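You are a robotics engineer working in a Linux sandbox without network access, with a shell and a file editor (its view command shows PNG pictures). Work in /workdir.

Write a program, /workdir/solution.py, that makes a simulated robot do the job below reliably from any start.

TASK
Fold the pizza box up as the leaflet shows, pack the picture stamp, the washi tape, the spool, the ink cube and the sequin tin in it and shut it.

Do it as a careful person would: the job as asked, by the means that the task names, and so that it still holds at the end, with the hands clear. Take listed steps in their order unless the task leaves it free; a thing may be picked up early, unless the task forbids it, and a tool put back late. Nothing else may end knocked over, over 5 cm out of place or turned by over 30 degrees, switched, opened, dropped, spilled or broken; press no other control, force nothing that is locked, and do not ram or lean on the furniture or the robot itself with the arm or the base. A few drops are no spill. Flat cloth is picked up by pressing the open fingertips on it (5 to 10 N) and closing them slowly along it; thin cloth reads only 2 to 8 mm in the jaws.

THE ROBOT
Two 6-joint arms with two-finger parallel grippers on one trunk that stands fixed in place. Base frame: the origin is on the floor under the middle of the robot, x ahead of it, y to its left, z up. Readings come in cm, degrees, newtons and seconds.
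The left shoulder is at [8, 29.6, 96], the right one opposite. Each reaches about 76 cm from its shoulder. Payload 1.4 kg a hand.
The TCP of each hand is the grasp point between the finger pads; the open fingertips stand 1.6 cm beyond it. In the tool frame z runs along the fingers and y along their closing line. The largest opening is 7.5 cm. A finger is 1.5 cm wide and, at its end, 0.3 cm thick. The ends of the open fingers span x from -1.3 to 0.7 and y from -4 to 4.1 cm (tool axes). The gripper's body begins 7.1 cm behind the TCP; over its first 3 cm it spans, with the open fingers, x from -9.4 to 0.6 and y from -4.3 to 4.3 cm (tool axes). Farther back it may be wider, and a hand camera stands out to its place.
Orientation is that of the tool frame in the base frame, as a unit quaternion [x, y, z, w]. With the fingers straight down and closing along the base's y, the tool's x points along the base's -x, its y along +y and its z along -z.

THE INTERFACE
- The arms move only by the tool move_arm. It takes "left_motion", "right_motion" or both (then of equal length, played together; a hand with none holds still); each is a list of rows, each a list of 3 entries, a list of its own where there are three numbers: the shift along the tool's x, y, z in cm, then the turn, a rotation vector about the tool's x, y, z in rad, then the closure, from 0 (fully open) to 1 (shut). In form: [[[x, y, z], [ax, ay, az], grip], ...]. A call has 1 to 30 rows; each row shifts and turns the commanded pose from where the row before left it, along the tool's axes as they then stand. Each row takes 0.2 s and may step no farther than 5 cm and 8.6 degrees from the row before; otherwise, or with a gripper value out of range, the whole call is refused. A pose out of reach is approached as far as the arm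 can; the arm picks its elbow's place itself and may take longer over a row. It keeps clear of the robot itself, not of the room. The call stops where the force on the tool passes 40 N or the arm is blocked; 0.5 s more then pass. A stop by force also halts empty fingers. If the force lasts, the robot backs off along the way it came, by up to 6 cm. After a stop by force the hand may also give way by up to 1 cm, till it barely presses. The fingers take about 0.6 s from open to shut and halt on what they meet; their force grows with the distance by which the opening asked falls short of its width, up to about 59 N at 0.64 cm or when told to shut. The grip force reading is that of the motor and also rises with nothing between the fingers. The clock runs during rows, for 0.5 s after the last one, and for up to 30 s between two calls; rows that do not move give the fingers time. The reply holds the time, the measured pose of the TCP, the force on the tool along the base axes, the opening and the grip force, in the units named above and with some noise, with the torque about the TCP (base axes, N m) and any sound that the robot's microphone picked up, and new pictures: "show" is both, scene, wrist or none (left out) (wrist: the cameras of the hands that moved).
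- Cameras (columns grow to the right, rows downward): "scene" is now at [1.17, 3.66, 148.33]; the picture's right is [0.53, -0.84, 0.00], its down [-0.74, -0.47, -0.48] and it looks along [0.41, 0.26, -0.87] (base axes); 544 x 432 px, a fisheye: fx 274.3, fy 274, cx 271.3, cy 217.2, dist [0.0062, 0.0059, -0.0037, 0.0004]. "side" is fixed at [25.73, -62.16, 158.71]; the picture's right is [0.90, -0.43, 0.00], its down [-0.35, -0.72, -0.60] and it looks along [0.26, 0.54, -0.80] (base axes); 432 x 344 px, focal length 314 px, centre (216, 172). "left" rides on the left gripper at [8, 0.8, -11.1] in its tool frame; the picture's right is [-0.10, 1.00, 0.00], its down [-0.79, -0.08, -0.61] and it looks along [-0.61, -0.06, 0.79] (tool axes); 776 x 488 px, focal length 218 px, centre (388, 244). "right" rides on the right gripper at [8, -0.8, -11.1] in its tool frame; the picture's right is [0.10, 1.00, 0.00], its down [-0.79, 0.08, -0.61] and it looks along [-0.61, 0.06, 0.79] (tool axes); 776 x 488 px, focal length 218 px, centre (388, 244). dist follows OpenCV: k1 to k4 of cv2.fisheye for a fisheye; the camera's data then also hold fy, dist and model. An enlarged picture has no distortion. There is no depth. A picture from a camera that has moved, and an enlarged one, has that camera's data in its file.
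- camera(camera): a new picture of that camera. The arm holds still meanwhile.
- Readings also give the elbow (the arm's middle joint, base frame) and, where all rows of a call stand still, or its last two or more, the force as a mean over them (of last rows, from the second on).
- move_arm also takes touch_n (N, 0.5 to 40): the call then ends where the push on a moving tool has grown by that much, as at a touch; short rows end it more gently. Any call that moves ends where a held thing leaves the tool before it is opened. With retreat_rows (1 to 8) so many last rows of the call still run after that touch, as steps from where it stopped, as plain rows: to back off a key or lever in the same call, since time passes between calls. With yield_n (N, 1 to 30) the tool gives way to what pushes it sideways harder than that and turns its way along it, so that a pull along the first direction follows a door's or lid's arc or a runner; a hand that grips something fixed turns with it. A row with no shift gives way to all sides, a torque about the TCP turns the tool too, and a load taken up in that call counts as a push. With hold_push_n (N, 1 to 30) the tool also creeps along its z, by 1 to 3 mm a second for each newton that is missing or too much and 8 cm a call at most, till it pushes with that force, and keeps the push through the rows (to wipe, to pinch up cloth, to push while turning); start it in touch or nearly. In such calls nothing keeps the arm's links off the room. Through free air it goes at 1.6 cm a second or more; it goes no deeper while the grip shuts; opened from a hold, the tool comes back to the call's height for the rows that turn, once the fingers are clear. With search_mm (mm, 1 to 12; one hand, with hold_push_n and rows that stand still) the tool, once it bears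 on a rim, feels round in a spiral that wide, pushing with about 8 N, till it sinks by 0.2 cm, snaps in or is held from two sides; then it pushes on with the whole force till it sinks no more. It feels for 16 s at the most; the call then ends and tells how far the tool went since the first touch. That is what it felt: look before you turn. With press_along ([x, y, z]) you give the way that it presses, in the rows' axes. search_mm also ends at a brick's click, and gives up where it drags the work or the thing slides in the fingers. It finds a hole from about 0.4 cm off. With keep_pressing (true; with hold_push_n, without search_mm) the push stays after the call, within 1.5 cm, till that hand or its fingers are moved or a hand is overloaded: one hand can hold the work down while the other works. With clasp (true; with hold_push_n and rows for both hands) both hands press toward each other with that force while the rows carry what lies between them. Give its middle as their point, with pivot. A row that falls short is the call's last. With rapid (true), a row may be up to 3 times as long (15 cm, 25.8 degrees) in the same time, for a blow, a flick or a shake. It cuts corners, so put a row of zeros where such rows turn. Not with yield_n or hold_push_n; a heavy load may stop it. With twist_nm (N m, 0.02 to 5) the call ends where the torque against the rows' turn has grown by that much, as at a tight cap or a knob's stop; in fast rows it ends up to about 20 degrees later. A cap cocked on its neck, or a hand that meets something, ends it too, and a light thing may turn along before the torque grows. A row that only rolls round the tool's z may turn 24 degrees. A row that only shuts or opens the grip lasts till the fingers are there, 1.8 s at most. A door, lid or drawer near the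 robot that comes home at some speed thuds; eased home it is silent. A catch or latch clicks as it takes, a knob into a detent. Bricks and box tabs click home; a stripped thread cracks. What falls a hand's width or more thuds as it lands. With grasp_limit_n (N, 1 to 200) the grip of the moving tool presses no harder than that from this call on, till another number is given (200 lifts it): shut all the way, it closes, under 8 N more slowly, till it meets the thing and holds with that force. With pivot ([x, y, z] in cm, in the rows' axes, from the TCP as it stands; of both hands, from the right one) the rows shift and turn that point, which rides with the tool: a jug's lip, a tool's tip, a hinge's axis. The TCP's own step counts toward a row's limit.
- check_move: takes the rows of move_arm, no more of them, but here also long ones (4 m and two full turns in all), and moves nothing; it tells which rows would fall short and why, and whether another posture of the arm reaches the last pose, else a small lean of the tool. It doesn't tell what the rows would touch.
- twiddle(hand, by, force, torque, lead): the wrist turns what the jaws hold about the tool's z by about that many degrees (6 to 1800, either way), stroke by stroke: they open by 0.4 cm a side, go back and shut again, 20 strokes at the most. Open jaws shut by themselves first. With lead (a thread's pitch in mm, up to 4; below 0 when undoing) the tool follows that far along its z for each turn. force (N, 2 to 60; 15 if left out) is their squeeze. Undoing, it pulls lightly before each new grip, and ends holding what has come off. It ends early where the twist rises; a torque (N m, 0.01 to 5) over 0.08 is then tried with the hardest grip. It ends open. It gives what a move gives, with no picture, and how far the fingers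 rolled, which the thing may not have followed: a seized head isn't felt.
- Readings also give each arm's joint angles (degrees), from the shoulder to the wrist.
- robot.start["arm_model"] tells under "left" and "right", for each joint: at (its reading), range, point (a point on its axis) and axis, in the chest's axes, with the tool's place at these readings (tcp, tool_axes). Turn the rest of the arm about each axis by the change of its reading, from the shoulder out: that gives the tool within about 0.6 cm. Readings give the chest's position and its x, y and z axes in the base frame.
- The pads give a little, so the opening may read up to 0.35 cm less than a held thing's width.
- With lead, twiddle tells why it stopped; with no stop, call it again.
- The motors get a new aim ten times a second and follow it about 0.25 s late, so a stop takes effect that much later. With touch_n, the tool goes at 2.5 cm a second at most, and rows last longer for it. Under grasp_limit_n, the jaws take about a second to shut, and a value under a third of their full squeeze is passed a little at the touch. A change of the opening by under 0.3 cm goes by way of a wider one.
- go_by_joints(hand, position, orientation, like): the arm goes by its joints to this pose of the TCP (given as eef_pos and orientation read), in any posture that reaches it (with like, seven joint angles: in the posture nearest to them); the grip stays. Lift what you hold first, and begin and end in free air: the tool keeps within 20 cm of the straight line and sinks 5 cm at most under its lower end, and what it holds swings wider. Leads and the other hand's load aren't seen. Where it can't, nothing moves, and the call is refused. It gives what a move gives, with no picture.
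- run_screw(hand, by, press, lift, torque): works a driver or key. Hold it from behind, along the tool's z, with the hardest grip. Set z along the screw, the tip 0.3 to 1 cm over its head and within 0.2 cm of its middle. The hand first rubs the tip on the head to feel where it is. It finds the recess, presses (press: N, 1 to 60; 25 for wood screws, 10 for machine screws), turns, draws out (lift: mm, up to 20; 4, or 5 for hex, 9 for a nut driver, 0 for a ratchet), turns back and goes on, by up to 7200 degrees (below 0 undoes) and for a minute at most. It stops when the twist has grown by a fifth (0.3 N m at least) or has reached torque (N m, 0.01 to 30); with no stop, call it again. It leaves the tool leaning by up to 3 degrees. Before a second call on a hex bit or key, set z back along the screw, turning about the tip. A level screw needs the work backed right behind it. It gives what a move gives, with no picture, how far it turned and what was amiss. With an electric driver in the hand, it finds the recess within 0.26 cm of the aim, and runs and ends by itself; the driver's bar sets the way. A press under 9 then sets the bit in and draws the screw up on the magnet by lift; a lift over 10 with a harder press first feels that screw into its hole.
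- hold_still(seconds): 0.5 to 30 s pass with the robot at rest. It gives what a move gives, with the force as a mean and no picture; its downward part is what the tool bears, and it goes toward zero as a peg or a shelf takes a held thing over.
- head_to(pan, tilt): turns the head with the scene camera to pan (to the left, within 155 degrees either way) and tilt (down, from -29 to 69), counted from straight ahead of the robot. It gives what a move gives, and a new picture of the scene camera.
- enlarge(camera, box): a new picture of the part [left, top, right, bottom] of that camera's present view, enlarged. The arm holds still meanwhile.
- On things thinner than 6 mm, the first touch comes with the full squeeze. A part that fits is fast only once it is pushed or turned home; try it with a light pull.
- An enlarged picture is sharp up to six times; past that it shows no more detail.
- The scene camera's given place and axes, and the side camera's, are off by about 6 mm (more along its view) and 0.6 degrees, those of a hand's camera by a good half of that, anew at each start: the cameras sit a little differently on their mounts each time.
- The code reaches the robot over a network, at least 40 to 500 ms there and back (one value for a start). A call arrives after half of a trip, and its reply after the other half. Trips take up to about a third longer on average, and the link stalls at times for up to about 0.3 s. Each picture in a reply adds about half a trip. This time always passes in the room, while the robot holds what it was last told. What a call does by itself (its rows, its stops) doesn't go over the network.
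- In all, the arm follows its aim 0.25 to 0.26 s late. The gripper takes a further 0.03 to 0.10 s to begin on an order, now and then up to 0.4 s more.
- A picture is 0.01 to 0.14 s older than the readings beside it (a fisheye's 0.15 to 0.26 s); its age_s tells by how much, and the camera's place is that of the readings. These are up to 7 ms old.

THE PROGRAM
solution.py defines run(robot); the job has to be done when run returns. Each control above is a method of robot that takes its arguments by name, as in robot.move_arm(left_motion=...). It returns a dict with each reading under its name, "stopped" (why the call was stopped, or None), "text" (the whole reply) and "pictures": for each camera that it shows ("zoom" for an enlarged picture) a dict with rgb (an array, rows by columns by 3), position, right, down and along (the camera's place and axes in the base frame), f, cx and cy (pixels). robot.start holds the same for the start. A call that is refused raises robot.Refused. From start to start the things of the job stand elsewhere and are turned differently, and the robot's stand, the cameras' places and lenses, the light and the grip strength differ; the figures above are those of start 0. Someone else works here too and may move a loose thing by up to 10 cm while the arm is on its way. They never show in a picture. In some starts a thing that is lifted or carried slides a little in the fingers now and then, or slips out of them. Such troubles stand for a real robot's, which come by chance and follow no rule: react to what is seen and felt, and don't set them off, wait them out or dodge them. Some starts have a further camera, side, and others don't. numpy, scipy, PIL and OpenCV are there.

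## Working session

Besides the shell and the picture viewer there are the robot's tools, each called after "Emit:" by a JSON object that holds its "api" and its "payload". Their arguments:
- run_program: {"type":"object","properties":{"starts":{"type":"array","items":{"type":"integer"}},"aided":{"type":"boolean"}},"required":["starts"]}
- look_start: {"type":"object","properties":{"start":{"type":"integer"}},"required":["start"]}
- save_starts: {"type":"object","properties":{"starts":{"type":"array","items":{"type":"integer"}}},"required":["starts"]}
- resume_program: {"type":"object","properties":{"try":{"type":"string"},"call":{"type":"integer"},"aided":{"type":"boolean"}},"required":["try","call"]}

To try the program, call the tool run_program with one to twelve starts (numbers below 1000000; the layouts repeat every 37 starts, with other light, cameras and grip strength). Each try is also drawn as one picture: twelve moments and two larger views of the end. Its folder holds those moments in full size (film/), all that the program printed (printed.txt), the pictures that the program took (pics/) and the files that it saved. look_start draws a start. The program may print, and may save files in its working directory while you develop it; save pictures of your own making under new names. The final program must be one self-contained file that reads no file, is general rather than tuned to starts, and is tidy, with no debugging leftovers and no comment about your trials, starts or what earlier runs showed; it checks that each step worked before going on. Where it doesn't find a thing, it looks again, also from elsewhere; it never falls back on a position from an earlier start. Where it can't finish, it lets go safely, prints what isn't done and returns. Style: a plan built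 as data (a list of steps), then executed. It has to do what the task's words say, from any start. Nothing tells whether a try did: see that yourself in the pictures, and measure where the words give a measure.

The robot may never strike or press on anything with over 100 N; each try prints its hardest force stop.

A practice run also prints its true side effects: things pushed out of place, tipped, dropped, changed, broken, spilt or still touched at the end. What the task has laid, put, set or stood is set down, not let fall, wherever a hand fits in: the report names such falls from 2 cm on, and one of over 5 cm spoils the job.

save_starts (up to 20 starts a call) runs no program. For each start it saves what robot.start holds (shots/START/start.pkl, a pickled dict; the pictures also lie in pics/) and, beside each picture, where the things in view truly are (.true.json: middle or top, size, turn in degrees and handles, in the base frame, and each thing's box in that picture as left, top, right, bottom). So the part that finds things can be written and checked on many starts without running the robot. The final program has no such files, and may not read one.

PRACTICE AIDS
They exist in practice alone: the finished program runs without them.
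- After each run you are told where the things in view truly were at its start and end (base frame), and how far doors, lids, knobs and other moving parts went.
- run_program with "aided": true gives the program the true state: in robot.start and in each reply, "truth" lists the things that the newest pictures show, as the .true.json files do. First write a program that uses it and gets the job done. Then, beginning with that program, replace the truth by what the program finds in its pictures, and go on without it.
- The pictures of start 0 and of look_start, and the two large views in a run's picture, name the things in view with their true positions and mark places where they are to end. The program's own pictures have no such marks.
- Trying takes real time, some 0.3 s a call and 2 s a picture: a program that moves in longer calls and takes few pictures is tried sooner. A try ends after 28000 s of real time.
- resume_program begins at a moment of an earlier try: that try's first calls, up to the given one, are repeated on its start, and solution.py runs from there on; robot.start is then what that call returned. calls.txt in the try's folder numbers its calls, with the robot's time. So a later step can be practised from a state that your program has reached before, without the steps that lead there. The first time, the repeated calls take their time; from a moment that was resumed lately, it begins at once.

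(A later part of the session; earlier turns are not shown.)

```bash
cd /workdir && cat src/h_lid.py
```

```text
# The lid.


def swung(box, swing):
    """The box with its lid swung up from the table by this angle, shared out as the two creases take it."""
    lid = np.interp(swing, (12, 50, 100, 190), (0, 10, 10, 100))
    return box.but({"back": swing - lid, "lid": lid})


def swing_of(box):
    return box["back"] + box["lid"]


class LiftLid(Task):
    """Lifts the lid and the back wall off the table by a wing, which pivots between the fingertips."""

    name = "back wall"
    HIGHEST = 54

    def done(self, job):
        return swing_of(job.box) > 8

    def grip(self, box, key, swing, z=0.0, width=0.0):
        hand, flip, pitch = key
        tip = swung(box, swing).point(7.69 if hand == "right" else -7.69, 25, 2.6, "lid")
        return tip + Z * z, Pinch(box, f"{hand} wing", 0, flip, pitch, 0).upright, width

    def ways(self, box):
        ways, now = [], swing_of(box)
        for key in product(("right", "left"), (1, -1), (0, 12, 25, 35)):
            poses = [self.grip(box, key, now, 6, WIDEST), *(self.grip(box, key, s) for s in (now, 30, self.HIGHEST))]
            if not clashes(raised_edges(swung(box, self.HIGHEST), f"{key[0]} wing"), poses[-1]):
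                ways.append(Way(key, poses, 0.1 * key[2]))
        return steadied(ways, clamps(box, (0, 22, 36)))

    def attempt(self, job, arm, key):
        box, body, now, rest = job.box, job.body, swing_of(job.box), 20
        body.move(arm, self.grip(box, key, now, 4, 3), self.grip(box, key, now, 0, 3), grasp_limit_n=200)
        body.move(arm, *[self.grip(box, key, now)] * 8, grasp_limit_n=9)
        body.move(arm, *(self.grip(box, key, swing) for swing in np.linspace(now, self.HIGHEST, 7)), pace=0.8)
        body.wait(8)
        body.move(arm, *(self.grip(box, key, swing) for swing in np.linspace(self.HIGHEST, rest, 6)), pace=1)
        body.move(arm, *[self.grip(box, key, rest, 0, 2.5)] * 4, self.grip(box, key, rest, 6, 2.5))
        job.expect({"back": rest - 4, "lid": 0})


class ShutLid(Task):
    """Slips the fingers under the lid's end and swings it over, while the other hand holds the front wall.

    Then one finger keeps the lid down and the other backs the box, and the hand at the front tucks the flap in.
    """

    name = "lid"
    attempts = 5

    def __init__(self):
        self.rest = None

    def done(self, job):
        return swing_of(job.box) > 168 and job.box["flap"] > 80

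    @staticmethod
    def sprung(box):
        """Whether the lid was bent over before and has sprung back."""
        return box["lid"] > 25

    @staticmethod
    def righting(box, pinch, back, gap=0.0):
        """The pose that has pushed the back wall this far by the foot of a bent lid."""
        x, z = pinch.place(box.but({"back": back}).point(0, 15.8, -0.2, "lid"))
        return pinch.inner(x + gap, z + gap, -30, 3.5)

    def reaching(self, box, pinch):
        """The poses that bring the fingers behind the lid, wherever it rests."""
        if self.sprung(box):
            return [self.righting(box, pinch, box["back"], gap) for gap in (6, 2, 0.5)]
        if swing_of(box) > 55:
            x, z = pinch.place(box.point(0, 26.5, 0, "lid"))
            return [pinch.middle(x + gap, z + gap, -42, 0) for gap in (5, 2, 0.5)]
        x, z = pinch.place(box.point(0, 30.07, 0, "lid"))
        return [pinch.middle(*at, -42, 0) for at in ((x + 2.5, z + 6), (x + 2, max(0.3, z - 6)), (x - 1.5, max(0.3, z - 6)))]

    @staticmethod
    def behind(box, pinch, swing):
        """The pose that has pushed the lid this far."""
        if swing < 62:
            x, z = pinch.place(swung(box, swing).point(0, 30.07, 0, "lid"))
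            return pinch.middle(x - 3.5 * cos(62) + 0.3, z - 3.5 * sin(62), -42, 0)
        return pinch.middle(*pinch.place(swung(box, swing).point(0, 26.5, -0.2, "lid")), -42, 0)

    @staticmethod
    def rise(swing):
        """How far above the hinge the rear hand's finger meets the lid."""
        return -5.8 * sin(swing) / cos(swing)

    @staticmethod
    def backing(pinch, rise, gap=-0.6):
        """The pose with one fingertip on the lid and the other behind the back wall."""
        return pinch.outer(CARD / 2 + gap, 0.5 + rise, -37)

    @staticmethod
    def tucking(box, pinch, swing, flap, gap=0.0):
        x, z = pinch.place(swung(box, swing).but({"flap": flap}).point(0, 32.5, -0.3 - gap, "flap"))
        return pinch.middle(x, z, -35, 0)

    @staticmethod
    def stopping(pinch):
        return pinch.outer(0.15, 4.1, -45, 2.3)

    @staticmethod
    def watching(pinch):
        return pinch.middle(7, 12, -35, WIDEST)

    def ways(self, box):
        def poses(pinch):
            return [*self.reaching(box, pinch)[:2], *(self.behind(box, pinch, swing) for swing in (60, 90)),
                    *(self.backing(pinch, rise) for rise in (11, 0))]

        rests = []
        for rest in clamps(box, (0, 22, 36)):
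            if rest.key[:2] == ("front", 0):
                pinch = Pinch(box, *rest.key)
                rests.append(rest._replace(poses=[*rest.poses, self.stopping(pinch), self.watching(pinch),
                                                  self.tucking(box, pinch, 171, 105)]))
        return steadied(pinch_ways(box, "back", (0,), poses, NAMES), rests, 5)

    def approach(self, job, arm, way, rest):
        self.rest, helper = rest.key, job.other(arm)
        if not self.sprung(job.box):
            return super().approach(job, arm, way, rest)
        for hand, pose in ((helper, self.watching(Pinch(job.box, *rest.key))), (arm, job.in_room(way.poses[0]))):
            job.go(hand, pose)
            job.look(hand, views=[None])

    def attempt(self, job, arm, key):
        helper, rest = job.other(arm), self.rest
        try:
            self.tuck(job, arm, helper, rest, *self.swing_over(job, arm, key, helper, rest))
        except Stopped:
            job.expect({"back": 20, "lid": 0}, 3, 6)
        tip, turn = arm.pose()
        away = Pinch(job.box, "back", *key).out
        job.body.move(arm, *((tip + up * Z + out * away, turn, WIDEST) for up, out in ((1.5, 1), (5, 13))), pace=1)
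        job.body.move(helper, self.watching(Pinch(job.box, *rest)), pace=1)
        job.expect({"back": 55, "lid": 55, "flap": 65})
        job.expect({"back": 88, "lid": 90, "flap": 90})

    @staticmethod
    def confirm(job, helper, swing, **others):
        """The lid's swing as the front hand sees it."""
        job.expect({"back": 88, "lid": swing - 88, **others})
        if not job.look(helper, views=[None]) or abs(swing_of(job.box) - swing) > 16:
            raise Stopped
        return swing_of(job.box)

    def swing_over(self, job, arm, key, helper, rest):
        """Brings the lid down to ajar. Tells the rear hand's crease and rise."""
        box, move = job.box, job.body.move
        back, front = Pinch(box, "back", *key), Pinch(box, *rest)
        if self.sprung(box):
            move(helper, front.outer(3, 4.3, -45, 2.3), self.stopping(front), pace=0.8)
            move(arm, *self.reaching(box, back)[1:],
                 *(self.righting(box, back, angle) for angle in np.linspace(box["back"], 90, 6)), pace=0.5)
        else:
            swings = np.linspace(swing_of(box) + 5, max(90, swing_of(box)), 9)
            move(arm, *self.reaching(box, back)[1:], *(self.behind(box, back, swing) for swing in swings), pace=0.9)
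            job.resting = None
            move(helper, *(front.outer(0.15, *pose) for pose in ((3.2, 0, 1.3), (3.6, -4, 3.4), (4.1, -32, 3.4))),
                 self.stopping(front), pace=0.4)
            move(arm, self.backing(back, 11, 0.5), self.backing(back, 6, 1.4), pace=0.6)
        if not move(arm, self.backing(back, 3.6, 1.4), self.backing(back, 3.4, 0.5), pace=0.6):
            raise Stopped
        rise = 3.4 + 0.85 * (self.rise(150) - self.rise(self.confirm(job, helper, 143)))
        move(arm, self.backing(back, rise, 0.5), self.backing(back, rise, -1), pace=0.4)
        return back, rise

    def tuck(self, job, arm, helper, rest, back, rise):
        """Pushes the flap in till its edge is seen to clear the front wall, and draws it down behind that."""
        body, front = job.body, Pinch(job.box, *rest)
        body.move(helper, front.outer(4.5, 4.5, -45, 2.3), front.middle(4.5, 10, -35, 0))
        swing = self.confirm(job, helper, 155)
        box, front, sunk = job.box, Pinch(job.box, *rest), self.rise(swing) - rise
        body.move(helper, self.tucking(box, front, swing, box["flap"], 2))
        body.move(helper, *(self.tucking(box, front, swing, flap) for flap in np.linspace(box["flap"], 106, 5)), pace=0.5)
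        tip, turn, _ = self.tucking(box, front, 159, 110)
        body.move_both({arm: [self.backing(back, self.rise(157) - sunk)], helper: [(tip, turn, 0)]}, pace=0.4)
        for _ in range(5):
            self.confirm(job, helper, 160, flap=98)
            x, z = Pinch(job.box, *rest).place(job.box.point(0, 34.25, 0, "flap"))
            if x < -1:
                break
            rise = min(6 - z, max(0, z + 2.2 - front.place(tip)[1]))
            tip = tip - front.out * min(1, 0.9 * (x + 1.6)) + Z * np.clip(rise, -1, 1)
            body.move(helper, (tip, turn, 0), pace=0.3)
        else:
            raise Stopped
        tip = tip - Z * (z - 4)
        body.move_both({arm: [self.backing(back, self.rise(167) - sunk)], helper: [(tip, turn, 0)]}, pace=0.4)
        for rise in self.rise(168) - sunk - np.arange(0, 1.5, 0.25):
            if not body.move(arm, self.backing(back, rise)) or arm.force[2] > 8:
                break
        tip = tip + 2.5 * front.out + 0.3 * Z
        body.move_both({arm: [self.backing(back, rise - 0.3)], helper: [(tip, turn, 0)]}, pace=0.5)
        body.move(helper, front.middle(2, 9, -35, 0))
        self.confirm(job, helper, 172, flap=95)
        if job.box["flap"] < 80:
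            raise Stopped
        body.move(helper, front.middle(-2.8, 9.5, -35, 0), *[front.middle(-2.8, 5.1, -35, 0)] * 8 * PAUSE, pace=0.7)

    def check(self, job, arm, way):
        job.look(job.other(arm))


class PressRidge(Task):
    """Presses on the front wall, so that its tabs end at the bottom of their slots."""

    name = "front wall"

    def __init__(self):
        self.pressed = False

    def done(self, job):
        if swing_of(job.box) < 155:
            raise Trouble("the lid has sprung open again")
        return self.pressed

    @staticmethod
    def over(box, key, z):
        yaw, lean = key
        return box.point(0, -8.4, z + 0.4 * sin(lean)), hand_turn(box["yaw"] + yaw, lean, box["yaw"] + yaw), WIDEST

    def ways(self, box):
        return [Way(key, [self.over(box, key, z) for z in (12, 5, 0.8)], 0.2 * key[1]) for key in product((90, -90), (0, 12))]

    def attempt(self, job, arm, key):
        box, body = job.box, job.body
        body.move(arm, self.over(box, key, 8), self.over(box, key, 5.9), pace=1)
        body.bear_down(arm, [self.over(box, key, z) for z in np.arange(5.7, 3.3, -0.3)], -20 * Z)
        body.wait(10)
        body.move(arm, self.over(box, key, 7), pace=0.5)
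        self.pressed = True
```

```bash
cd /workdir && cat src/c_fit.py
```

```text
# Fitting the box's edges to pictures.


class Sight:
    """A picture made ready for fitting: where it shows card, where the dark robot, and where any edge."""

    def __init__(self, pic, box, room=None):
        self.pic = pic
        self.logs = np.log(cv2.GaussianBlur(pic["rgb"].astype(np.float32), (0, 0), 0.7) + 10)
        warmth, light = self.logs[..., 0] - self.logs[..., 2], self.logs[..., 1]
        on_card = (self.outline(box, pic) > 0) & (warmth > 0.3)
        card, lit = (np.median(warmth[on_card]), np.percentile(light[on_card], 80)) if on_card.any() else (0.55, 5)
        self.brown = np.clip((warmth - card + 0.27) / 0.12, -1, 1)
        dark = ((self.brown < 0) & (light < lit - 0.65)).astype(np.uint8)
        self.free = 1 - cv2.dilate(cv2.erode(dark, np.ones((7, 7))), np.ones((13, 13))).astype(np.float32)
        self.gain = self.brown * self.free
        if room:
            rows, columns = np.indices(warmth.shape)[..., None]
            rays = ray(pic, columns, rows)
            points = pic["position"] + rays * (TABLE - pic["position"][2]) / np.minimum(rays[..., 2:], -1e-3)
            self.gain[~room.bare(points) & (self.gain > 0)] = 0

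    @staticmethod
    def outline(box, camera):
        """The pixels that the box covers."""
        mask = np.zeros(camera["rgb"].shape[:2], np.uint8)
        points = box.carry(np.vstack([MARK_AT + Z * CARD / 2, MARK_AT - Z * CARD / 2]), np.tile(MARK_PANEL, 2))
        uv = (project(camera, points) * 4).round().astype(np.int32)
        ahead = np.where((points - camera["position"]) @ camera["along"] > 1, np.tile(MARK_PANEL, 2), -1)
        for panel in set(ahead) - {-1}:
            cv2.fillConvexPoly(mask, cv2.convexHull(uv[ahead == panel]), 1, shift=2)
        return mask

    def marks(self, box, camera):
        """The edge marks in view: flat place, panel, normal in the picture, weight, and whether card lies beyond."""
        eye, middle = camera["position"], box.carry(MARK_AT, MARK_PANEL)
        face, cut = (((box.carry(MARK_AT + way, MARK_PANEL) - middle) * (eye - middle)).sum(1) for way in (Z, MARK_OUT))
        bend = np.array([0.0] + [box[name] for name in CREASES])[np.maximum(MARK_PANEL, MARK_BEYOND)]
        border, rim = np.sign(face)[:, None] * CARD / 2, MARK_BEYOND < 0
        mitre = np.where(rim, 0, np.tan(np.radians(bend.clip(-90, 90) / 2)))[:, None] * MARK_OUT
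        near, far = rim | (abs(bend) > 25), rim & (cut > 0)
        flat = np.vstack([(MARK_AT + border * (Z - mitre))[near], (MARK_AT - border * Z)[far]])
        out, panel = (np.concatenate([column[near], column[far]]) for column in (MARK_OUT, MARK_PANEL))
        points = box.carry(flat, panel)
        uv, ahead, inward = (project(camera, box.carry(flat + way, panel))
                             for way in (0, 0.1 * np.cross(Z, out), -0.1 * out))
        normal = unit((ahead - uv)[:, ::-1] * (1, -1))
        normal *= np.sign(((uv - inward) * normal).sum(1))[:, None]
        others = np.arange(len(NAMES)) != panel[:, None]
        hidden = ((box.crossings(eye, points, 0.05) < -0.3) & others).any(1)
        beside = points + 0.2 * (normal[:, :1] * camera["right"] + normal[:, 1:] * camera["down"])
        on_card = (~np.isnan(box.crossings(eye, beside, 0.1)) & others).any(1)
        on_card[:near.sum()] |= far[near]
        keep = ~hidden & ((points - eye) @ camera["along"] > 2) & (sample(self.free, uv[None])[0] > 0.99)
        crowd = np.exp(-((uv[keep, None] - uv[keep]) ** 2).sum(-1) / 60).sum(1)
        return flat[keep], panel[keep], normal[keep], 1 / crowd, on_card[keep]

    def profiles(self, uv, normal, on_card, reach):
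        """For each mark and each step along its normal, how much the picture looks like its edge (0 to 1)."""
        steps = np.arange(-reach - 3, reach + 4.0)[:, None]
        lines = [uv[:, None] + steps * normal[:, None] + k * normal[:, None, ::-1] * (1, -1) for k in (-3, -1, 1, 3)]
        logs = np.array([sample(self.logs, line) for line in lines])
        brown, free = (np.mean([sample(image, line) for line in lines], 0) for image in (self.brown, self.free))
        contrast = abs(logs[:, :, 4:-2] - logs[:, :, 2:-4]).max(-1).mean(0)
        edge = contrast ** 3 / (contrast ** 3 + 0.11 ** 3) * (0.75 + 0.25 * np.minimum(1, 2 * contrast))
        before, after = (brown[:, :-6] + brown[:, 1:-5]) / 2, (brown[:, 5:-1] + brown[:, 6:]) / 2
        suits = np.where(on_card[:, None], 0.45 + 0.3 * np.maximum(before, after), 0.5 + 0.3 * before - 0.2 * after)
        return edge * suits * (free[:, 3:-3] > 0.99)

    def evidence(self, box, camera):
        """How well the picture bears the box out: card and edges where it has them count for it, else against."""
        flat, panel, normal, weight, on_card = self.marks(box, camera)
        if len(flat) < 12:
            return -50.0, {}
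        found = self.profiles(project(camera, box.carry(flat, panel)), normal, on_card, 2).max(1)
        match = {NAMES[i]: np.average(found[panel == i] > 0.3, weights=weight[panel == i]) for i in set(panel)}
        match["all"] = np.average(found > 0.3, weights=weight)
        return 2.5 * weight @ (found - 0.33) + self.gain[self.outline(box, camera) > 0].sum() / 120, match


class Fit:
    """The box and the camera's error that explain a picture best, starting from what was known with its doubts."""

    def __init__(self, sight, box, about, error, doubt, loose):
        self.sight, self.base, self.about, self.names = sight, box, about, list(loose)
        self.known = np.r_[error, [box[name] for name in loose]]
        self.doubt = np.maximum(np.r_[doubt, list(loose.values())], 1e-3)
        self.values = self.known.copy()
        self.chance = np.random.default_rng(0)

    def state(self, values):
        return self.base.but(dict(zip(self.names, values[6:]))), shifted(self.sight.pic, self.about, values[:6])

    def surprise(self, values):
        return np.minimum(5 * np.log1p(((values - self.known) / self.doubt) ** 2 / 9), 45 / self.doubt).sum(-1)

    def worth(self, values):
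        return self.sight.evidence(*self.state(values))[0] - self.surprise(values)

    def settle(self, values, spread, without=(), silhouette=False):
        """Lets many guesses, spread around the values, slide onto the nearest edges, and returns the best."""
        marks = self.sight.marks(*self.state(values))
        skipped = np.isin(marks[1], hanging_on(without)) | marks[4] & silhouette
        flat, panel, normal, weight, on_card = (column[~skipped] for column in marks)
        if len(flat) < 12:
            return values

        def pixels(guess):
            box, camera = self.state(guess)
            return project(camera, box.carry(flat, panel))

        uv, reach = pixels(values), 60 if spread > 0.5 else 16
        slope = np.array([((pixels(values + 0.01 * e) - uv) * normal).sum(1) / 0.01 for e in np.eye(len(values))])
        profiles = self.sight.profiles(uv, normal, on_card, reach).astype(np.float32)
        peaks = profiles * (profiles >= cv2.dilate(profiles, np.ones((1, 3))))
        steps, rows = np.arange(-reach, reach + 1), np.arange(len(uv))
        pairs = (slope[:, None] * slope).reshape(-1, len(uv))
        guesses = values + spread * self.doubt * self.chance.normal(size=(1500 if spread > 0.5 else 30, len(values)))
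        guesses[0] = values
        for width, count in ((6, 80), (4, 40), (2.5, 12), (1.7, 1)):
            scores = peaks[:, None] * np.exp(-0.5 * ((steps[:, None] - steps) / width) ** 2, dtype=np.float32)
            nearest = scores.argmax(2)
            for move in range(4):
                offsets = (guesses - values) @ slope
                peak = nearest[rows, (offsets + reach + 0.5).clip(0, 2 * reach).astype(int)]
                gaps = steps[peak] - offsets
                pull = weight * peaks[rows, peak] * np.exp(-0.5 * (gaps / width) ** 2)
                if move == 0:
                    best = np.argsort(self.surprise(guesses) - 2.5 * pull.sum(1))[:count]
                    guesses, gaps, pull = guesses[best], gaps[best], pull[best]
                pull *= 2.5 / width ** 2
                matrix = (pull @ pairs.T).reshape(-1, len(values), len(values)) + np.diag(self.doubt ** -2)
                drift = (pull * gaps) @ slope.T - (guesses - self.known) / self.doubt ** 2
                guesses = guesses + np.linalg.solve(matrix, drift[..., None])[..., 0]
        return guesses[0]

    def scan(self, values, name, low, high):
        """The values with that angle of one crease which is worth most. The inner wall bends along with the top."""
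        way = np.r_[np.zeros(6), [key == name or (name, key) == ("top", "inner") for key in self.names]]
        angles = np.arange(low, high, {"back": 1.2, "lid": 1.5, "front": 2.5, "top": 2.0}.get(name, 3.5))
        return max([values, *(np.where(way, angle, values) for angle in angles)], key=self.worth)

    def roam(self, shift, swivel):
        """Seeks a box that may have moved far, and goes on from the likeliest place."""
        def covered(guess):
            return self.sight.gain[self.sight.outline(*self.state(guess)) > 0].sum()

        spread = np.r_[np.zeros(6), [{"x": shift, "y": shift, "yaw": swivel}.get(key, 0) for key in self.names]]
        guesses = [self.known] * 6
        for narrow in (1.0, 0.5, 0.25):
            more = np.repeat(guesses, 25, 0)
            guesses = sorted([*guesses, *(more + narrow * spread * self.chance.normal(size=more.shape))], key=covered)[-6:]
        settled = []
        for self.known in guesses:
            settled.append(self.settle(self.settle(self.known, 1.0), 1.0))
        self.values = max(settled, key=lambda guess: self.sight.evidence(*self.state(guess))[0])
        self.known = np.where(spread, self.values, self.known)

    def solve(self, spans):
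        """Finds the place first, then each crease that may lie anywhere in a span, then all together.

        While the match is poor it starts again from the box's silhouette alone.
        """
        found = []
        for without, silhouette in ((spans, False), (spans, True), ((), True)):
            values = self.settle(self.values, 1.0, without, silhouette)
            for name in CREASES * (1 + any(PANELS[name][0] in spans for name in spans)):
                if name in spans:
                    values = self.scan(values, name, *spans[name])
            found.append(self.settle(self.settle(values, 0.3, (), silhouette), 0.1))
            self.values = max(found, key=self.worth)
            box, camera = self.state(self.values)
            match = self.sight.evidence(box, camera)[1]
            if match.get("all", 0) > 0.88:
                break
        return box, self.values[:6], match
```

```bash
cd /workdir && cat src/d_arm.py
```

```text
# The arms. A pose is that of the point midway between the fingertips.

TIP = vec(0, 0, 1.6)
CAMERA = vec(8.5, 0, -13)
HEEL = vec(-9.4, 0, -12)
WIDEST = 7.5
JOINTS = [0, 1, 3, 4, 5, 6]
STIFFNESS = vec(250, 280, 300, 20, 17, 12)  # N m per radian
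SCATTER = vec(0.15, 0.15, 0.15, 0.4, 0.4, 0.4)  # of the hand's error about what the offsets of its joints explain


class Trouble(Exception):
    """A step could not be done."""


class Blocked(Trouble):
    """An arm could not get to its place."""


class Stopped(Exception):
    """A move was stopped, and the attempt has to be broken off."""


def hand_turn(yaw, lean=0.0, lean_to=0.0):
    """Fingers down and the hand's back facing yaw, then leant so that the tips lead toward lean_to."""
    return spin(np.cross(toward(lean_to), Z) * lean) @ spin(Z * yaw) @ DOWN


class Arm:
    """One arm: its kinematics, its last command, and how far it truly lies from its readings."""

    def __init__(self, name, start):
        model = start["arm_model"][name]
        self.name = name
        self.zero, self.range, self.axes = (np.array(model[k])[JOINTS] for k in ("at", "range", "axis"))
        self.pivots = np.array(model["point"])[JOINTS] + start["chest position"]
        self.zero_turn = Rotation.from_matrix(np.array(model["tool_axes"]).T).as_matrix()
        self.zero_tip = np.array(model["tcp"]) + start["chest position"] + self.zero_turn @ TIP
        wrist = self.pivots[5] + self.axes[5] * ((self.pivots[4] - self.pivots[5]) @ self.axes[5])
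        self.wrist = (wrist - self.zero_tip) @ self.zero_turn
        self.links = np.diff(np.vstack([self.pivots[:4], wrist]) @ (toward(self.bearing(wrist)) + 1j * Z))
        self.zero_posture = self.posture(self.zero_tip, self.zero_turn)
        self.signs = np.sign(wrap(self.posture(*self.forward(self.zero + 1)[:2]) - self.zero_posture))
        self.offsets, self.error, self.mount = np.zeros(6), np.zeros(6), None
        self.read(start)
        self.command, self.unsure = (self.tip, self.turn, self.width), 0.3

    def halted(self, width):
        """Notes that the robot has put the commanded pose about where the hand is."""
        self.command, self.unsure = (self.tip, self.turn, width), 4.0

    def align(self):
        """Draws the noted command toward the reading of the free hand. Tells whether that has changed it much."""
        tip, turn, width = self.command
        shift, turning = self.tip - tip, unspin(turn.T @ self.turn)
        size = max(np.linalg.norm(shift), np.linalg.norm(turning) / 3)
        self.unsure = 1.0 if size > 1.1 else (self.unsure + 0.01) / (self.unsure + 1)
        self.command = (tip + self.unsure * shift, turn @ spin(self.unsure * turning), width)
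        return self.unsure * size > 0.4

    def read(self, reply):
        self.turn = Rotation.from_quat(reply[self.name + "_orientation"]).as_matrix()
        self.tip = reply[self.name + "_eef_pos"] + self.turn @ TIP
        self.width = reply[self.name + "_width"]
        self.squeeze = reply[self.name + "_grasp_force"]
        self.force = np.array(reply[self.name + "_contact_force"])
        self.joints = np.array(reply[self.name + "_joint angles"])[JOINTS]

    def leverage(self, tip, turn):
        """How far one degree at each joint shifts and turns the hand at a pose."""
        joints = self.solve(tip, turn)[0]
        _, _, pivots, axes = self.forward(self.joints if np.isnan(joints).any() else joints)
        return np.c_[np.radians(np.cross(axes, tip - pivots)), axes]

    def error_at(self, tip, turn):
        """The shift and turn from the reading to a true pose: by the joints' offsets, and what the last look added."""
        return self.offsets @ self.leverage(tip, turn) + self.error

    def true(self, tip, turn):
        pose = tip, turn
        for _ in range(3):
            error = self.error_at(*pose)
            pose = tip + error[:3], spin(error[3:]) @ turn
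        return pose

    def as_read(self, tip, turn):
        error = self.error_at(tip, turn)
        return tip - error[:3], spin(-error[3:]) @ turn

    def pose(self):
        return self.true(self.tip, self.turn)

    def bearing(self, point):
        return heading(point - self.pivots[0])

    def forward(self, joints):
        turn, shift, pivots, axes = np.eye(3), np.zeros(3), [], []
        for pivot, axis, change in zip(self.pivots, self.axes, joints - self.zero):
            pivots.append(turn @ pivot + shift)
            axes.append(turn @ axis)
            step = spin(axes[-1] * change)
            turn, shift = step @ turn, step @ (shift - pivots[-1]) + pivots[-1]
        return turn @ self.zero_tip + shift, turn @ self.zero_turn, np.array(pivots), np.array(axes)

    def posture(self, tip, turn):
        """The six angles that the links make at given poses; nan where these are out of reach."""
        wrist = tip + turn @ self.wrist - self.pivots[0]
        out = unit(wrist * (1, 1, 0))
        across, fingers = np.cross(Z, out), turn[..., 2]
        hand = np.angle((fingers * out).sum(-1) + 1j * fingers[..., 2])
        shoulder, upper, fore, last = self.links
        span = (wrist * out).sum(-1) + 1j * wrist[..., 2] - shoulder - abs(last) * np.exp(1j * hand)
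        bend = (abs(span) ** 2 - abs(upper) ** 2 - abs(fore) ** 2) / (2 * abs(upper * fore))
        elbow = -np.arccos(np.where(abs(bend) < 1, bend, np.nan))
        rise = np.angle(span / (abs(upper) + abs(fore) * np.exp(1j * np.nan_to_num(elbow))))
        axle = np.cross(fingers, across)
        roll = np.arctan2((axle * turn[..., 1]).sum(-1), (axle * turn[..., 0]).sum(-1))
        return np.degrees(np.stack([np.arctan2(out[..., 1], out[..., 0]), rise, elbow, hand - rise - elbow,
                                    np.arcsin((fingers * across).sum(-1).clip(-1, 1)), roll], -1))

    def solve(self, tip, turn):
        """The joints' readings for true poses, and their least distance from a limit (below 0: out of reach)."""
        middle = self.range.mean(1)
        bent = self.signs * (self.posture(tip, turn) - self.zero_posture)
        joints = middle + wrap(self.zero + bent - self.offsets - middle)
        margin = (self.range[:, 1] - middle - abs(joints - middle) - (0, 0, 27, 0, 0, 0)).min(-1)
        from_trunk = np.min([(tip + turn @ part)[..., 0] - x for part, x in ((self.wrist, 23), (CAMERA, 19), (HEEL, 21.5))], 0)
        return joints, np.nan_to_num(np.minimum(margin, 8 * from_trunk), nan=-60.0)

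    def margin(self, pose):
        return self.solve(*pose[:2])[1]

    def forearm(self, tip, turn):
        """Three points along the forearm at given poses."""
        bearing, rise, elbow = np.exp(1j * np.radians(np.moveaxis(self.posture(tip, turn), -1, 0)[:3, ..., None]))
        shoulder, upper, fore, _ = self.links
        side = shoulder + rise * (abs(upper) + abs(fore) * elbow * vec(0.33, 0.66, 1))
        return self.pivots[0] + np.stack([side.real * bearing.real, side.real * bearing.imag, side.imag], -1)

    def raised(self, pose, height):
        """The pose lifted to at least this height, leant outward as far as the wrist needs for that."""
        tip = pose[0] + Z * max(0, height - pose[0][2])
        turns = [spin(np.cross(toward(self.bearing(tip)), Z) * lean) @ pose[1] for lean in range(0, 50, 7)]
        return tip, next((turn for turn in turns if self.margin((tip, turn)) > 1), pose[1]), pose[2]

    def pointing(self, point, aside=0.0):
        """A pose from which the hand's camera has a clear view of a point on the table."""
        bearing = self.bearing(point)
        turns = [hand_turn(bearing + aside, lean, bearing) for lean in range(0, 61, 10)]
        poses = [(point - distance * turn[:, 2] + 4 * Z, turn, WIDEST) for distance in range(8, 45, 6) for turn in turns]
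        return max(poses, key=lambda pose: min(4, self.margin(pose)))

    def pressing(self, pose, force, point=None):
        """The pose to command so that the soft arm rests at the given one, pushing at a point."""
        tip, turn, width = pose
        leverage = self.leverage(tip, turn)
        moment = np.cross(np.zeros(3) if point is None else point - tip, force)
        give = np.degrees(leverage @ np.r_[np.degrees(force), moment] / 100 / STIFFNESS) @ leverage
        return tip + give[:3], spin(give[3:]) @ turn, width

    def view(self, pic):
        return dict(pic, position=pic["position"] + self.turn @ self.mount)


def find_mount(arm, pics):
    """How far the hand's camera sits from its given place, from where the open fingertips stay dark in all pictures."""
    pic = pics[-1]
    grey = np.max([cv2.GaussianBlur(one["rgb"].max(2), (0, 0), 1.2) for one in pics], 0)
    scale = pic["f"] / 14.6
    corners = [arm.tip + arm.turn @ vec(0.55, y, -0.05) for y in (-3.92, 3.92)]
    rays = []
    for corner in corners:
        u, v = project(pic, corner)
        left, top = max(0, int(u - 1.2 * scale)), max(0, int(v - 1.2 * scale))
        patch = grey[top:int(v + 1.6 * scale), left:int(u + 1.2 * scale)]
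        dark = patch < (np.percentile(patch, 3) + np.percentile(patch, 65)) / 2
        _, labels, stats, _ = cv2.connectedComponentsWithStats(
            cv2.morphologyEx(dark.astype(np.uint8), cv2.MORPH_OPEN, np.ones((5, 5))))
        if len(stats) < 2:
            return None
        rows, columns = np.nonzero(labels == 1 + stats[1:, 4].argmax())
        rays.append(ray(pic, left + columns[rows < rows.min() + 0.08 * scale].mean(), top + rows.min() - 1))
    depths = np.linalg.lstsq(np.c_[-rays[0], rays[1]], corners[1] - corners[0], rcond=None)[0]
    eyes = [corner - depth * r for corner, depth, r in zip(corners, depths, rays)]
    mount = arm.turn.T @ (np.mean(eyes, 0) - pic["position"])
    return mount if np.linalg.norm(eyes[0] - eyes[1]) < 0.2 and np.linalg.norm(mount) < 1.5 else None


def calibrate(arms, sightings, rough):
    """Sets the offsets of all joints from looks at the blank, and tells its true place.

    A sighting holds the arm, its true pose and its error as found, and the place found with them.
    """
    rows, values = np.zeros((len(sightings), 15, 6)), np.zeros((len(sightings), 6))
    for row, value, (arm, (tip, turn), error, place) in zip(rows, values, sightings):
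        along = np.array([(*X, 0, 0, 0), (*Y, 0, 0, 0), (*np.radians(np.cross(Z, tip - place)), *Z)])
        first = 6 * arms.index(arm)
        row[first:first + 6], row[12:] = arm.leverage(tip, turn) / SCATTER, -along / SCATTER
        value[:] = (error - wrap(place - rough) @ along) / SCATTER
    trust = np.ones(len(sightings))
    for strictness in (1, 1, 1, 2, 2, 2):
        found = np.linalg.solve(np.einsum("k,kia,kja->ij", trust, rows, rows) + np.eye(15) / 1.5 ** 2,
                                np.einsum("k,kia,ka->i", trust, rows, values))
        trust = (1 + ((values - found @ rows) ** 2).sum(1) / (20 * strictness)) ** -strictness
    for arm, offsets in zip(arms, found[:12].reshape(2, 6)):
        arm.offsets, arm.error = offsets, np.zeros(6)
    return rough + found[12:]


class Body:
    """The robot's moves, in true poses."""

    def __init__(self, robot):
        self.robot = robot
        self.left, self.right = self.arms = [Arm(name, robot.start) for name in ("left", "right")]
        self.reply = robot.start
        self.clicks = self.stops = 0

    def note(self, reply):
        self.reply = reply
        self.clicks += str(reply.get("heard")).count("click")
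        for arm in self.arms:
            arm.read(reply)
            arm.unsure += 0.5 * bool(reply["stopped"])

    def move_both(self, paths, pace=3.0, swing=8.0, **options):
        """Moves arms through their lists of (tip, turn, opening), pace cm and swing degrees to a row."""
        rows, passed = {arm: [] for arm in paths}, {arm: [] for arm in paths}
        for poses in zip(*paths.values()):
            goals = {arm: (*arm.as_read(tip, turn), width) for arm, (tip, turn, width) in zip(paths, poses)}
            legs = {arm: (goal[0] - arm.command[0], unspin(arm.command[1].T @ goal[1])) for arm, goal in goals.items()}
            count = int(max(max(np.linalg.norm(s) / pace, np.linalg.norm(t) / swing) for s, t in legs.values())) + 1
            for arm, (shift, turning) in legs.items():
                tip, turn, width = arm.command
                step = spin(turning / count)
                for opening in np.linspace(width, goals[arm][2], count + 1)[1:]:
                    rows[arm].append([(turn.T @ shift / count + TIP - step @ TIP).tolist(),
                                      np.radians(turning / count).tolist(),
                                      float(np.clip(1 - opening / WIDEST, 0, 1))])
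                    tip, turn = tip + shift / count, turn @ step
                    passed[arm].append((*arm.true(tip, turn), opening))
                arm.command = goals[arm]
        for first in range(0, max(map(len, rows.values())), 30):
            self.note(self.robot.move_arm(
                **{arm.name + "_motion": rows[arm][first:first + 30] for arm in rows}, **options))
            if self.reply["stopped"] or "out of reach" in self.reply["text"]:
                for arm in rows:
                    arm.halted(arm.command[2])
                slipped = re.search(r"row (\d+).*held thing", self.reply["stopped"] or "")
                if slipped:
                    rest = {arm: poses[min(first + int(slipped[1]), len(poses) - 1):] for arm, poses in passed.items()}
                    for arm in rows:
                        arm.halted(rest[arm][0][2])
                    return self.move_both(rest, **options)
                self.stops += 1
                if "other arm" in (self.reply["stopped"] or ""):
                    raise Blocked("the arms are in each other's way")
                return False
        return True

    def move(self, arm, *poses, **options):
        return self.move_both({arm: poses}, **options)

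    def back_off(self, arm, width, height=5):
        """Opens the jaws where the hand has been stopped, and lifts it."""
        tip, turn = arm.pose()
        self.move(arm, *[(tip + 0.4 * Z, turn, width)] * 3, (tip + height * Z, turn, width), pace=1)

    def wait(self, seconds):
        self.note(self.robot.hold_still(seconds=seconds))

    def hold_down(self, arm, force):
        """Has an arm press straight down from where it is, and go on so until it is moved."""
        tip, turn, width = arm.command
        self.move(arm, *[(*arm.true(tip, turn), width)] * 10, hold_push_n=force, press_along=(-turn[2]).tolist(),
                  keep_pressing=True)
        arm.halted(width)

    def bear_down(self, arm, poses, force):
        """Presses at one pose after the other, until the push is felt."""
        for pose in poses:
            if not self.move(arm, arm.pressing(pose, force), pace=0.4) or arm.force[2] > -0.9 * force[2]:
                break

    def travel(self, arm, pose, height=TABLE + 9):
        """Goes up to a safe height, over by the joints' own way, down to the pose, and lets the hand swing out."""
        here = (*arm.true(*arm.command[:2]), arm.command[2])
        rise, drop = arm.raised(here, height), arm.raised(pose, height)
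        (first, ok), (last, _) = (arm.solve(*end[:2]) for end in (rise, drop))
        first = first if ok > -5 else arm.joints
        way = []
        for share in np.linspace(0, 1, int(np.nan_to_num(np.abs(last - first).max()) / 24) + 2)[1:-1]:
            way.append(arm.raised((*arm.true(*arm.forward(first + share * (last - first))[:2]), pose[2]), height))
        still = [pose] * int(np.nan_to_num(abs(last - first)[2]) / 9)
        arrived = self.move(arm, rise, *way, drop, pose, *still, pace=4.5)
        return self.move(arm, pose) if arrived and arm.align() else arrived
```

```bash
cd /workdir && cat rp.py; cat t47.py; cat ed.py; cat bs.sh; cat e0.py e.py; cat src/x_dbg.py
```

```text
# replay of a clean run's pictures:  R=Replay('103_start201')
from dev import *
import dev,sys,os
np.set_printoptions(precision=1,suppress=True,linewidth=200)
class Replay:
    class Refused(Exception): pass
    def __init__(s,run):
        s.run=run;s.start=pickle.load(open(f'shots/{run.split("start")[1]}/start.pkl','rb'))
        s.F=[f for f in sorted(glob.glob(f'runs/{run}/pics/*.png'),key=lambda f:int(os.path.basename(f).split('_')[0])) if '/000_' not in f]
        s.job=job=Job(s);s.cam={}
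        for a in job.body.arms:
            p=s.start['pictures'][a.name];s.cam[a.name]=(a.turn.T@(p['position']-a.tip),a.turn.T@np.c_[p['right'],p['down'],p['along']])
        c=f'runs/{run}/cal.pkl'
        if not os.path.exists(c):
            k=next(i for i,f in enumerate(s.F) if 'scene' not in f);job.box,job.room=find_layout(s.pic(s.F[k-1]));rough=place_of(job.box);S=[];zs=[]
            for f in s.F[k:]:
                if 'scene' in f: break
                if 'zoom' in f: zs.append(s.pic(f));continue
                a=s.at(f);job.drift=(2,2,4) if zs else (.7,.7,1.5)
                if zs: a.mount=find_mount(a,zs);zs=[]
                if job.look(a,views=[None]):
                    S.append((a,a.pose(),a.error_at(*a.pose()),place_of(job.box)));print(f[-13:],a.joints,a.error,end='\n' if '-v' in sys.argv else '\r');job.box=placed(job.box,calibrate(job.body.arms,S,rough))
            pickle.dump((dict(job.box),vars(job.room),[(a.mount,a.offsets) for a in job.body.arms]),open(c,'wb'));print()
        b,r,m=pickle.load(open(c,'rb'));job.box=Box(b);job.room=Room(0,0,0);vars(job.room).update(r);job.doubt=(.2,.2,.2,.7,.7,.35)
        for a,(a.mount,a.offsets) in zip(job.body.arms,m): pass
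    def file(s,n): return next(f for f in s.F if int(os.path.basename(f).split('_')[0])==n)
    def pic(s,f):
        d=json.load(open(f[:-3]+'json'));d={k:np.array(v) if isinstance(v,list) else v for k,v in d.items()};d['rgb']=np.array(Image.open(f).convert('RGB'));return d
    def at(s,f):
        f=s.file(f) if isinstance(f,int) else f
        a=getattr(s.job.body,f.split('_')[-1][:-4]);s.now=p=s.pic(f);o,R=s.cam[a.name]
        a.turn=Rotation.from_matrix(np.c_[p['right'],p['down'],p['along']]@R.T).as_matrix();a.tip=p['position']-a.turn@o
        a.joints=a.solve(a.tip,a.turn)[0]+a.offsets;return a
    def camera(s,camera): return {'pictures':{camera:s.now}}
    def look(s,n,keys=('back','lid','flap')):
        a=s.at(n);job=s.job;sp=dict(job.spans);b,e,m=job.glance(a);job.glance=lambda a:(b,e,m);ok=job.look(a,views=[None]);del job.glance
        print(n,a.name[0],ok,place_of(b),*[f"{k} {b[k]:.0f}/{m.get(k,-1):.1f}" for k in keys],'all %.2f'%m.get('all',0),list(job.spans))
        s.shown=shifted(a.view(s.now),a.tip,e);return cv2.resize(draw(b,s.shown),(582,366),interpolation=cv2.INTER_AREA)
FOLDED={k:90. for k in CREASES};FOLDED.update(back=0,lid=0,flap=52)
from rp import *
R=Replay('103_start217');j=R.job;I=[];a=j.body.right
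print([int(os.path.basename(f).split('_')[0]) for f in R.F[-20:]])
j.box=placed(j.box.but({'right side':60}),(45.5,-12,185));j.drift=(2,2,5)
for f in R.F[-15:]:
    n=int(os.path.basename(f).split('_')[0]);j.expect({'right side':70,'left side':10});j.doubt=(.7,.7,.7,3,3,2);j.drift=(.5,.5,1) if I else (2,2,5)
    a.error*=0;I.append(cv2.resize(R.look(n,('right side','left side')),(388,244),interpolation=cv2.INTER_AREA));print('        ',a.error,a.pose()[0])
show(I[-12:],4)
def sub(p,*pairs):
    import glob
    p=p if '.' in p else glob.glob(f'/workdir/src/*_{p}.py')[0]
    s=open(p).read()
    for a,b in zip(pairs[::2],pairs[1::2]):
        if isinstance(a,tuple):
            i=s.index(a[0]);j=s.index(a[1],i) if a[1] else len(s);s=s[:i]+b+s[j:]
        else:
            assert a in s,(p,a)
            s=s.replace(a,b)
    open(p,'w').write(s)
for R in runs/$1_*; do echo ${R#runs/} $(grep -c done: $R/out.txt) stops $(grep -c '!!' $R/out.txt) $(grep -o ' t[0-9]* ' $R/out.txt|tail -1) $(grep -E "^stopped|Error|TROUBLE" $R/out.txt|cut -c1-90); done; python3 gs.py $1
LOG=[];DATA=[];PICS=[];CALLS=[0];LAST={}
import builtins,traceback
def print(*a):
    with open('out.txt','a') as f: builtins.print(*a,file=f)
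_note=Body.note
def note(s,r):
    _note(s,r);LOG.append(({k:v for k,v in r.items() if k!='pictures'},{a.name:a.command for a in s.arms}))
    if r['stopped'] or 'out of reach' in r['text']: print('  !!',len(LOG),str(r['stopped'])[:60],[l[:80] for l in r['text'].split('\n') if 'out of reach' in l])
    if r.get('heard'): print('  ))',len(LOG),str(r['heard'])[:60])
Body.note=note
def flush():
    pickle.dump(LOG,open('log.pkl','wb'));pickle.dump(DATA,open('data.pkl','wb'));pickle.dump(PICS,open('pics.pkl','wb'))
def jpg(pic): return dict(pic,rgb=cv2.imencode('.jpg',pic['rgb'],[1,97])[1])
def short(s): return s.replace('right ','R').replace('left ','L').replace('front e','fe').replace('back e','be')
def known(T): return {TN.get(n,n):t['now'] for t in T if 'now' in t for n in [t['name'].replace('pizza box','').strip()]}
_glance=Job.glance
def glance(job,arm):
    d=dict(expected=dict(job.box),spans=dict(job.spans),drift=job.drift,tip=arm.tip,turn=arm.turn,before=arm.error_at(*arm.pose())-.4*arm.error,model=arm.error_at(*arm.pose())-arm.error,offsets={a.name:a.offsets for a in job.body.arms},arm=arm.name,call=len(LOG),width=arm.width,joints=arm.joints,room=dict(vars(job.room),barred=set()),
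           mounts={a.name:a.mount for a in job.body.arms},both={a.name:a.error for a in job.body.arms},resting=job.resting and (job.resting[0].name,*job.resting[1:]),commands={a.name:a.command for a in job.body.arms},clicks=job.body.clicks,goods=dict(job.goods))
    out=box,e,m=_glance(job,arm);r=job.robot.last;T=r.get('truth',[]);K=known(T)
    DATA.append(dict(d,pic=jpg(arm.view(r['pictures'][arm.name])),box=dict(box),error=e,truth=T,match=m,n=CALLS[0]))
    ch=[k for k in box if abs(wrap(box[k]-LAST.get(k,0)))>(.9 if k in('x','y') else 3)]
    LAST.update({k:box[k] for k in ch})
    bad=[f'{k} {box[k]:.0f}!={K[k]:.0f}' for k in K if abs(box[k]-K[k])>6]
    if ch or bad or m.get('all',0)<.65: print(f" L{len(DATA)-1} c{CALLS[0]}/{len(LOG)} t{job.body.reply['clock']:.0f} {arm.name[0]} m{m.get('all',0):.1f}",short(' '.join([f'{k} {box[k]:.0f}' for k in ch]+bad)))
    return out
Job.glance=glance
_sb=Job.shift_box
def sb(job,arm,way,goal):
    print('shift',arm.name,way.key,place_of(job.box).round(0),goal.round(0));_sb(job,arm,way,goal)
Job.shift_box=sb
class Counted:
    def __init__(s,r): s.r=r;s.start=r.start;s.Refused=r.Refused;patch(r)
    def __getattr__(s,n):
        def call(**k):
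            CALLS[0]+=1;s.last=r=getattr(s.r,n)(**k)
            if n in('head_to','enlarge') or n=='camera' and KEEP[0]: PICS.append(dict(n=CALLS[0],call=n,args=k,truth=r.get('truth'),pic=jpg(list(r['pictures'].values())[0])))
            return r
        return call
KEEP=[0]
_spot=Pack.spot
def spot(s,pic,near,reach):
    f=_spot(s,pic,near,reach);T={t['name']:t for t in s.job.robot.last.get('truth',[])}
    PICS.append(dict(n=CALLS[0],call='spot',good=s.name,near=near,reach=reach,found=f,truth=T,pic=jpg(pic)))
    print(' spot',CALLS[0],s.name,f and f[0].round(1),f and s.name in T and (f[0]-T[s.name]['centre'])[:2].round(1));return f
Pack.spot=spot
def resumed(robot,d):
    job=Job(robot);job.box=Box(d['box']);job.room=Room(0,0,0);vars(job.room).update(d['room']);job.drift=(.3,.3,1);job.doubt=(.2,.2,.2,.7,.7,.35);job.body.clicks=d['clicks'];job.goods=d['goods']
    for a in job.body.arms: a.mount=np.array(d['mounts'][a.name]);a.error=np.array(d['both'][a.name]);a.offsets=np.array(d['offsets'][a.name]);a.command=tuple(map(np.array,d['commands'][a.name]))
    if d['resting']: job.resting=(getattr(job.body,d['resting'][0]),d['resting'][1],tuple(map(np.array,d['resting'][2])))
    CALLS[0]=d['n'];return job
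def steps(job,first,last=99):
    plan=make_plan()
    for t in plan[7][1]: t.job=job
    for i in range(first,min(last,len(plan))):
        job.work(plan[i][1],[t for _,l in plan[i+1:i+2] for t in l if l is not plan[i][1]]);print('done',plan[i][0])
_run=run
def run(robot):
    try: main(Counted(robot))
    except Trouble as t: print('TROUBLE',t)
    except Exception: print(traceback.format_exc()[-900:])
    finally: flush()
_fa=Fold.attempt
def fa(s,job,arm,key): n=len(LOG);_fa(s,job,arm,key);print('V',s.name,s.slips%5,int(s.slips>0),arm.name,n,len(LOG))
Fold.attempt=fa
def main(robot): _run(robot)
_si=Pack.sight
def si(s,arm,key):
    r=_si(s,arm,key);print(' sight',arm.name[0],r and ((r[0]-s.job.goods[s.name][0]).round(1),round(r[2])));return r
Pack.sight=si
import time,pickle
from PIL import Image
np.set_printoptions(precision=2,suppress=True,linewidth=170)
def tr(r):
    o=[]
    for t in r.get('truth',[]):
        n=t['name'].replace('pizza box','').strip().replace('right ','R').replace('left ','L').replace('front ','f').replace('back ','b').replace('lid w','w')
        if 'now' in t and abs(t['now'])>1.5: o.append(f"{n} {t['now']:.0f}")
        if n=='': o.append(f"{t['centre'][0]},{t['centre'][1]},{t['yaw']:.0f}"+(f" t{t['tilt']}" if t['tilt'] else ''))
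    return '; '.join(sorted(o))
TN={'front wall':'front','wall top':'top','inner wall':'inner','back wall':'back','lid flap':'flap','right lid wing':'right wing','left lid wing':'left wing'}
def tbox(r,box=None):
    box=box or flat_box(0,0,0);ch={}
    for t in r['truth']:
        n=t['name'].replace('pizza box','').strip()
        if n=='': ch.update(x=t['centre'][0],y=t['centre'][1],yaw=t['yaw'])
        elif 'now' in t: ch[TN.get(n,n)]=t['now']
    return box.but(ch)
def patch(robot):
    if 'arm_model' not in robot.start: robot.start['arm_model']=ARM_MODEL
def rep(b,arm,tag):
    print(tag,(arm.tip-arm.command[0]).round(1),arm.force.round(0),arm.width,b.reply[arm.name+'_grasp_force'],tr(b.reply),b.reply['stopped'] or '',*[l for l in b.reply['text'].split('\n') if 'sound' in l or 'click' in l or 'heard' in l])
ARM_MODEL= {'left': {'at': [11.4, 20.19, 0.0, 86.66, 73.43, 90.21, 11.26], 'range': [[-148.0, 173.0], [-88.0, 118.0], [0.0, 0.0], [2.0, 175.0], [-88.0, 88.0], [2.0, 178.0], [-118.0, 118.0]], 'point': [[6.0, 30.0, -4.09], [7.96, 29.6, 0.0], [7.96, 29.6, 0.0], [16.89, 27.8, 24.78], [41.58, 22.82, 23.42], [45.42, 22.05, 16.0], [41.53, 22.85, 12.49]], 'axis': [[0.0, 0.0, -1.0], [0.1977, 0.9803, 0.0], [0.0, 0.0, 0.0], [0.1977, 0.9803, 0.0], [0.1977, 0.9803, 0.0], [0.9802, -0.1977, -0.0049], [0.004, -0.0046, 1.0]], 'slides': [False, False, False, False, False, False, False], 'tcp': [37.08, 22.92, -0.59], 'tool_axes': [[-1.0, 0.0026, 0.004], [0.0026, 1.0, 0.0046], [-0.004, 0.0046, -1.0]]}, 'right': {'at': [45.01, 18.99, 0.0, 88.32, 72.58, 90.1, 44.83], 'range': [[-148.0, 173.0], [-88.0, 118.0], [0.0, 0.0], [2.0, 175.0], [-88.0, 88.0], [2.0, 178.0], [-118.0, 118.0]], 'point': [[6.0, -30.0, -4.09], [7.41, -28.58, 0.0], [7.41, -28.58, 0.0], [13.49, -22.51, 24.96], [31.29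, -4.71, 23.4], [34.09, -1.9, 16.01], [31.31, -4.7, 12.47]], 'axis': [[0.0, 0.0, 1.0], [-0.7072, 0.707, 0.0], [0.0, 0.0, 0.0], [-0.7072, 0.707, 0.0], [-0.7072, 0.707, 0.0], [-0.707, -0.7072, -0.002], [0.0027, 0.0001, -1.0]], 'slides': [False, False, False, False, False, False, False], 'tcp': [26.94, -4.71, -0.64], 'tool_axes': [[-1.0, -0.0031, -0.0027], [-0.0031, 1.0, 0.0001], [0.0027, 0.0001, -1.0]]}}
```

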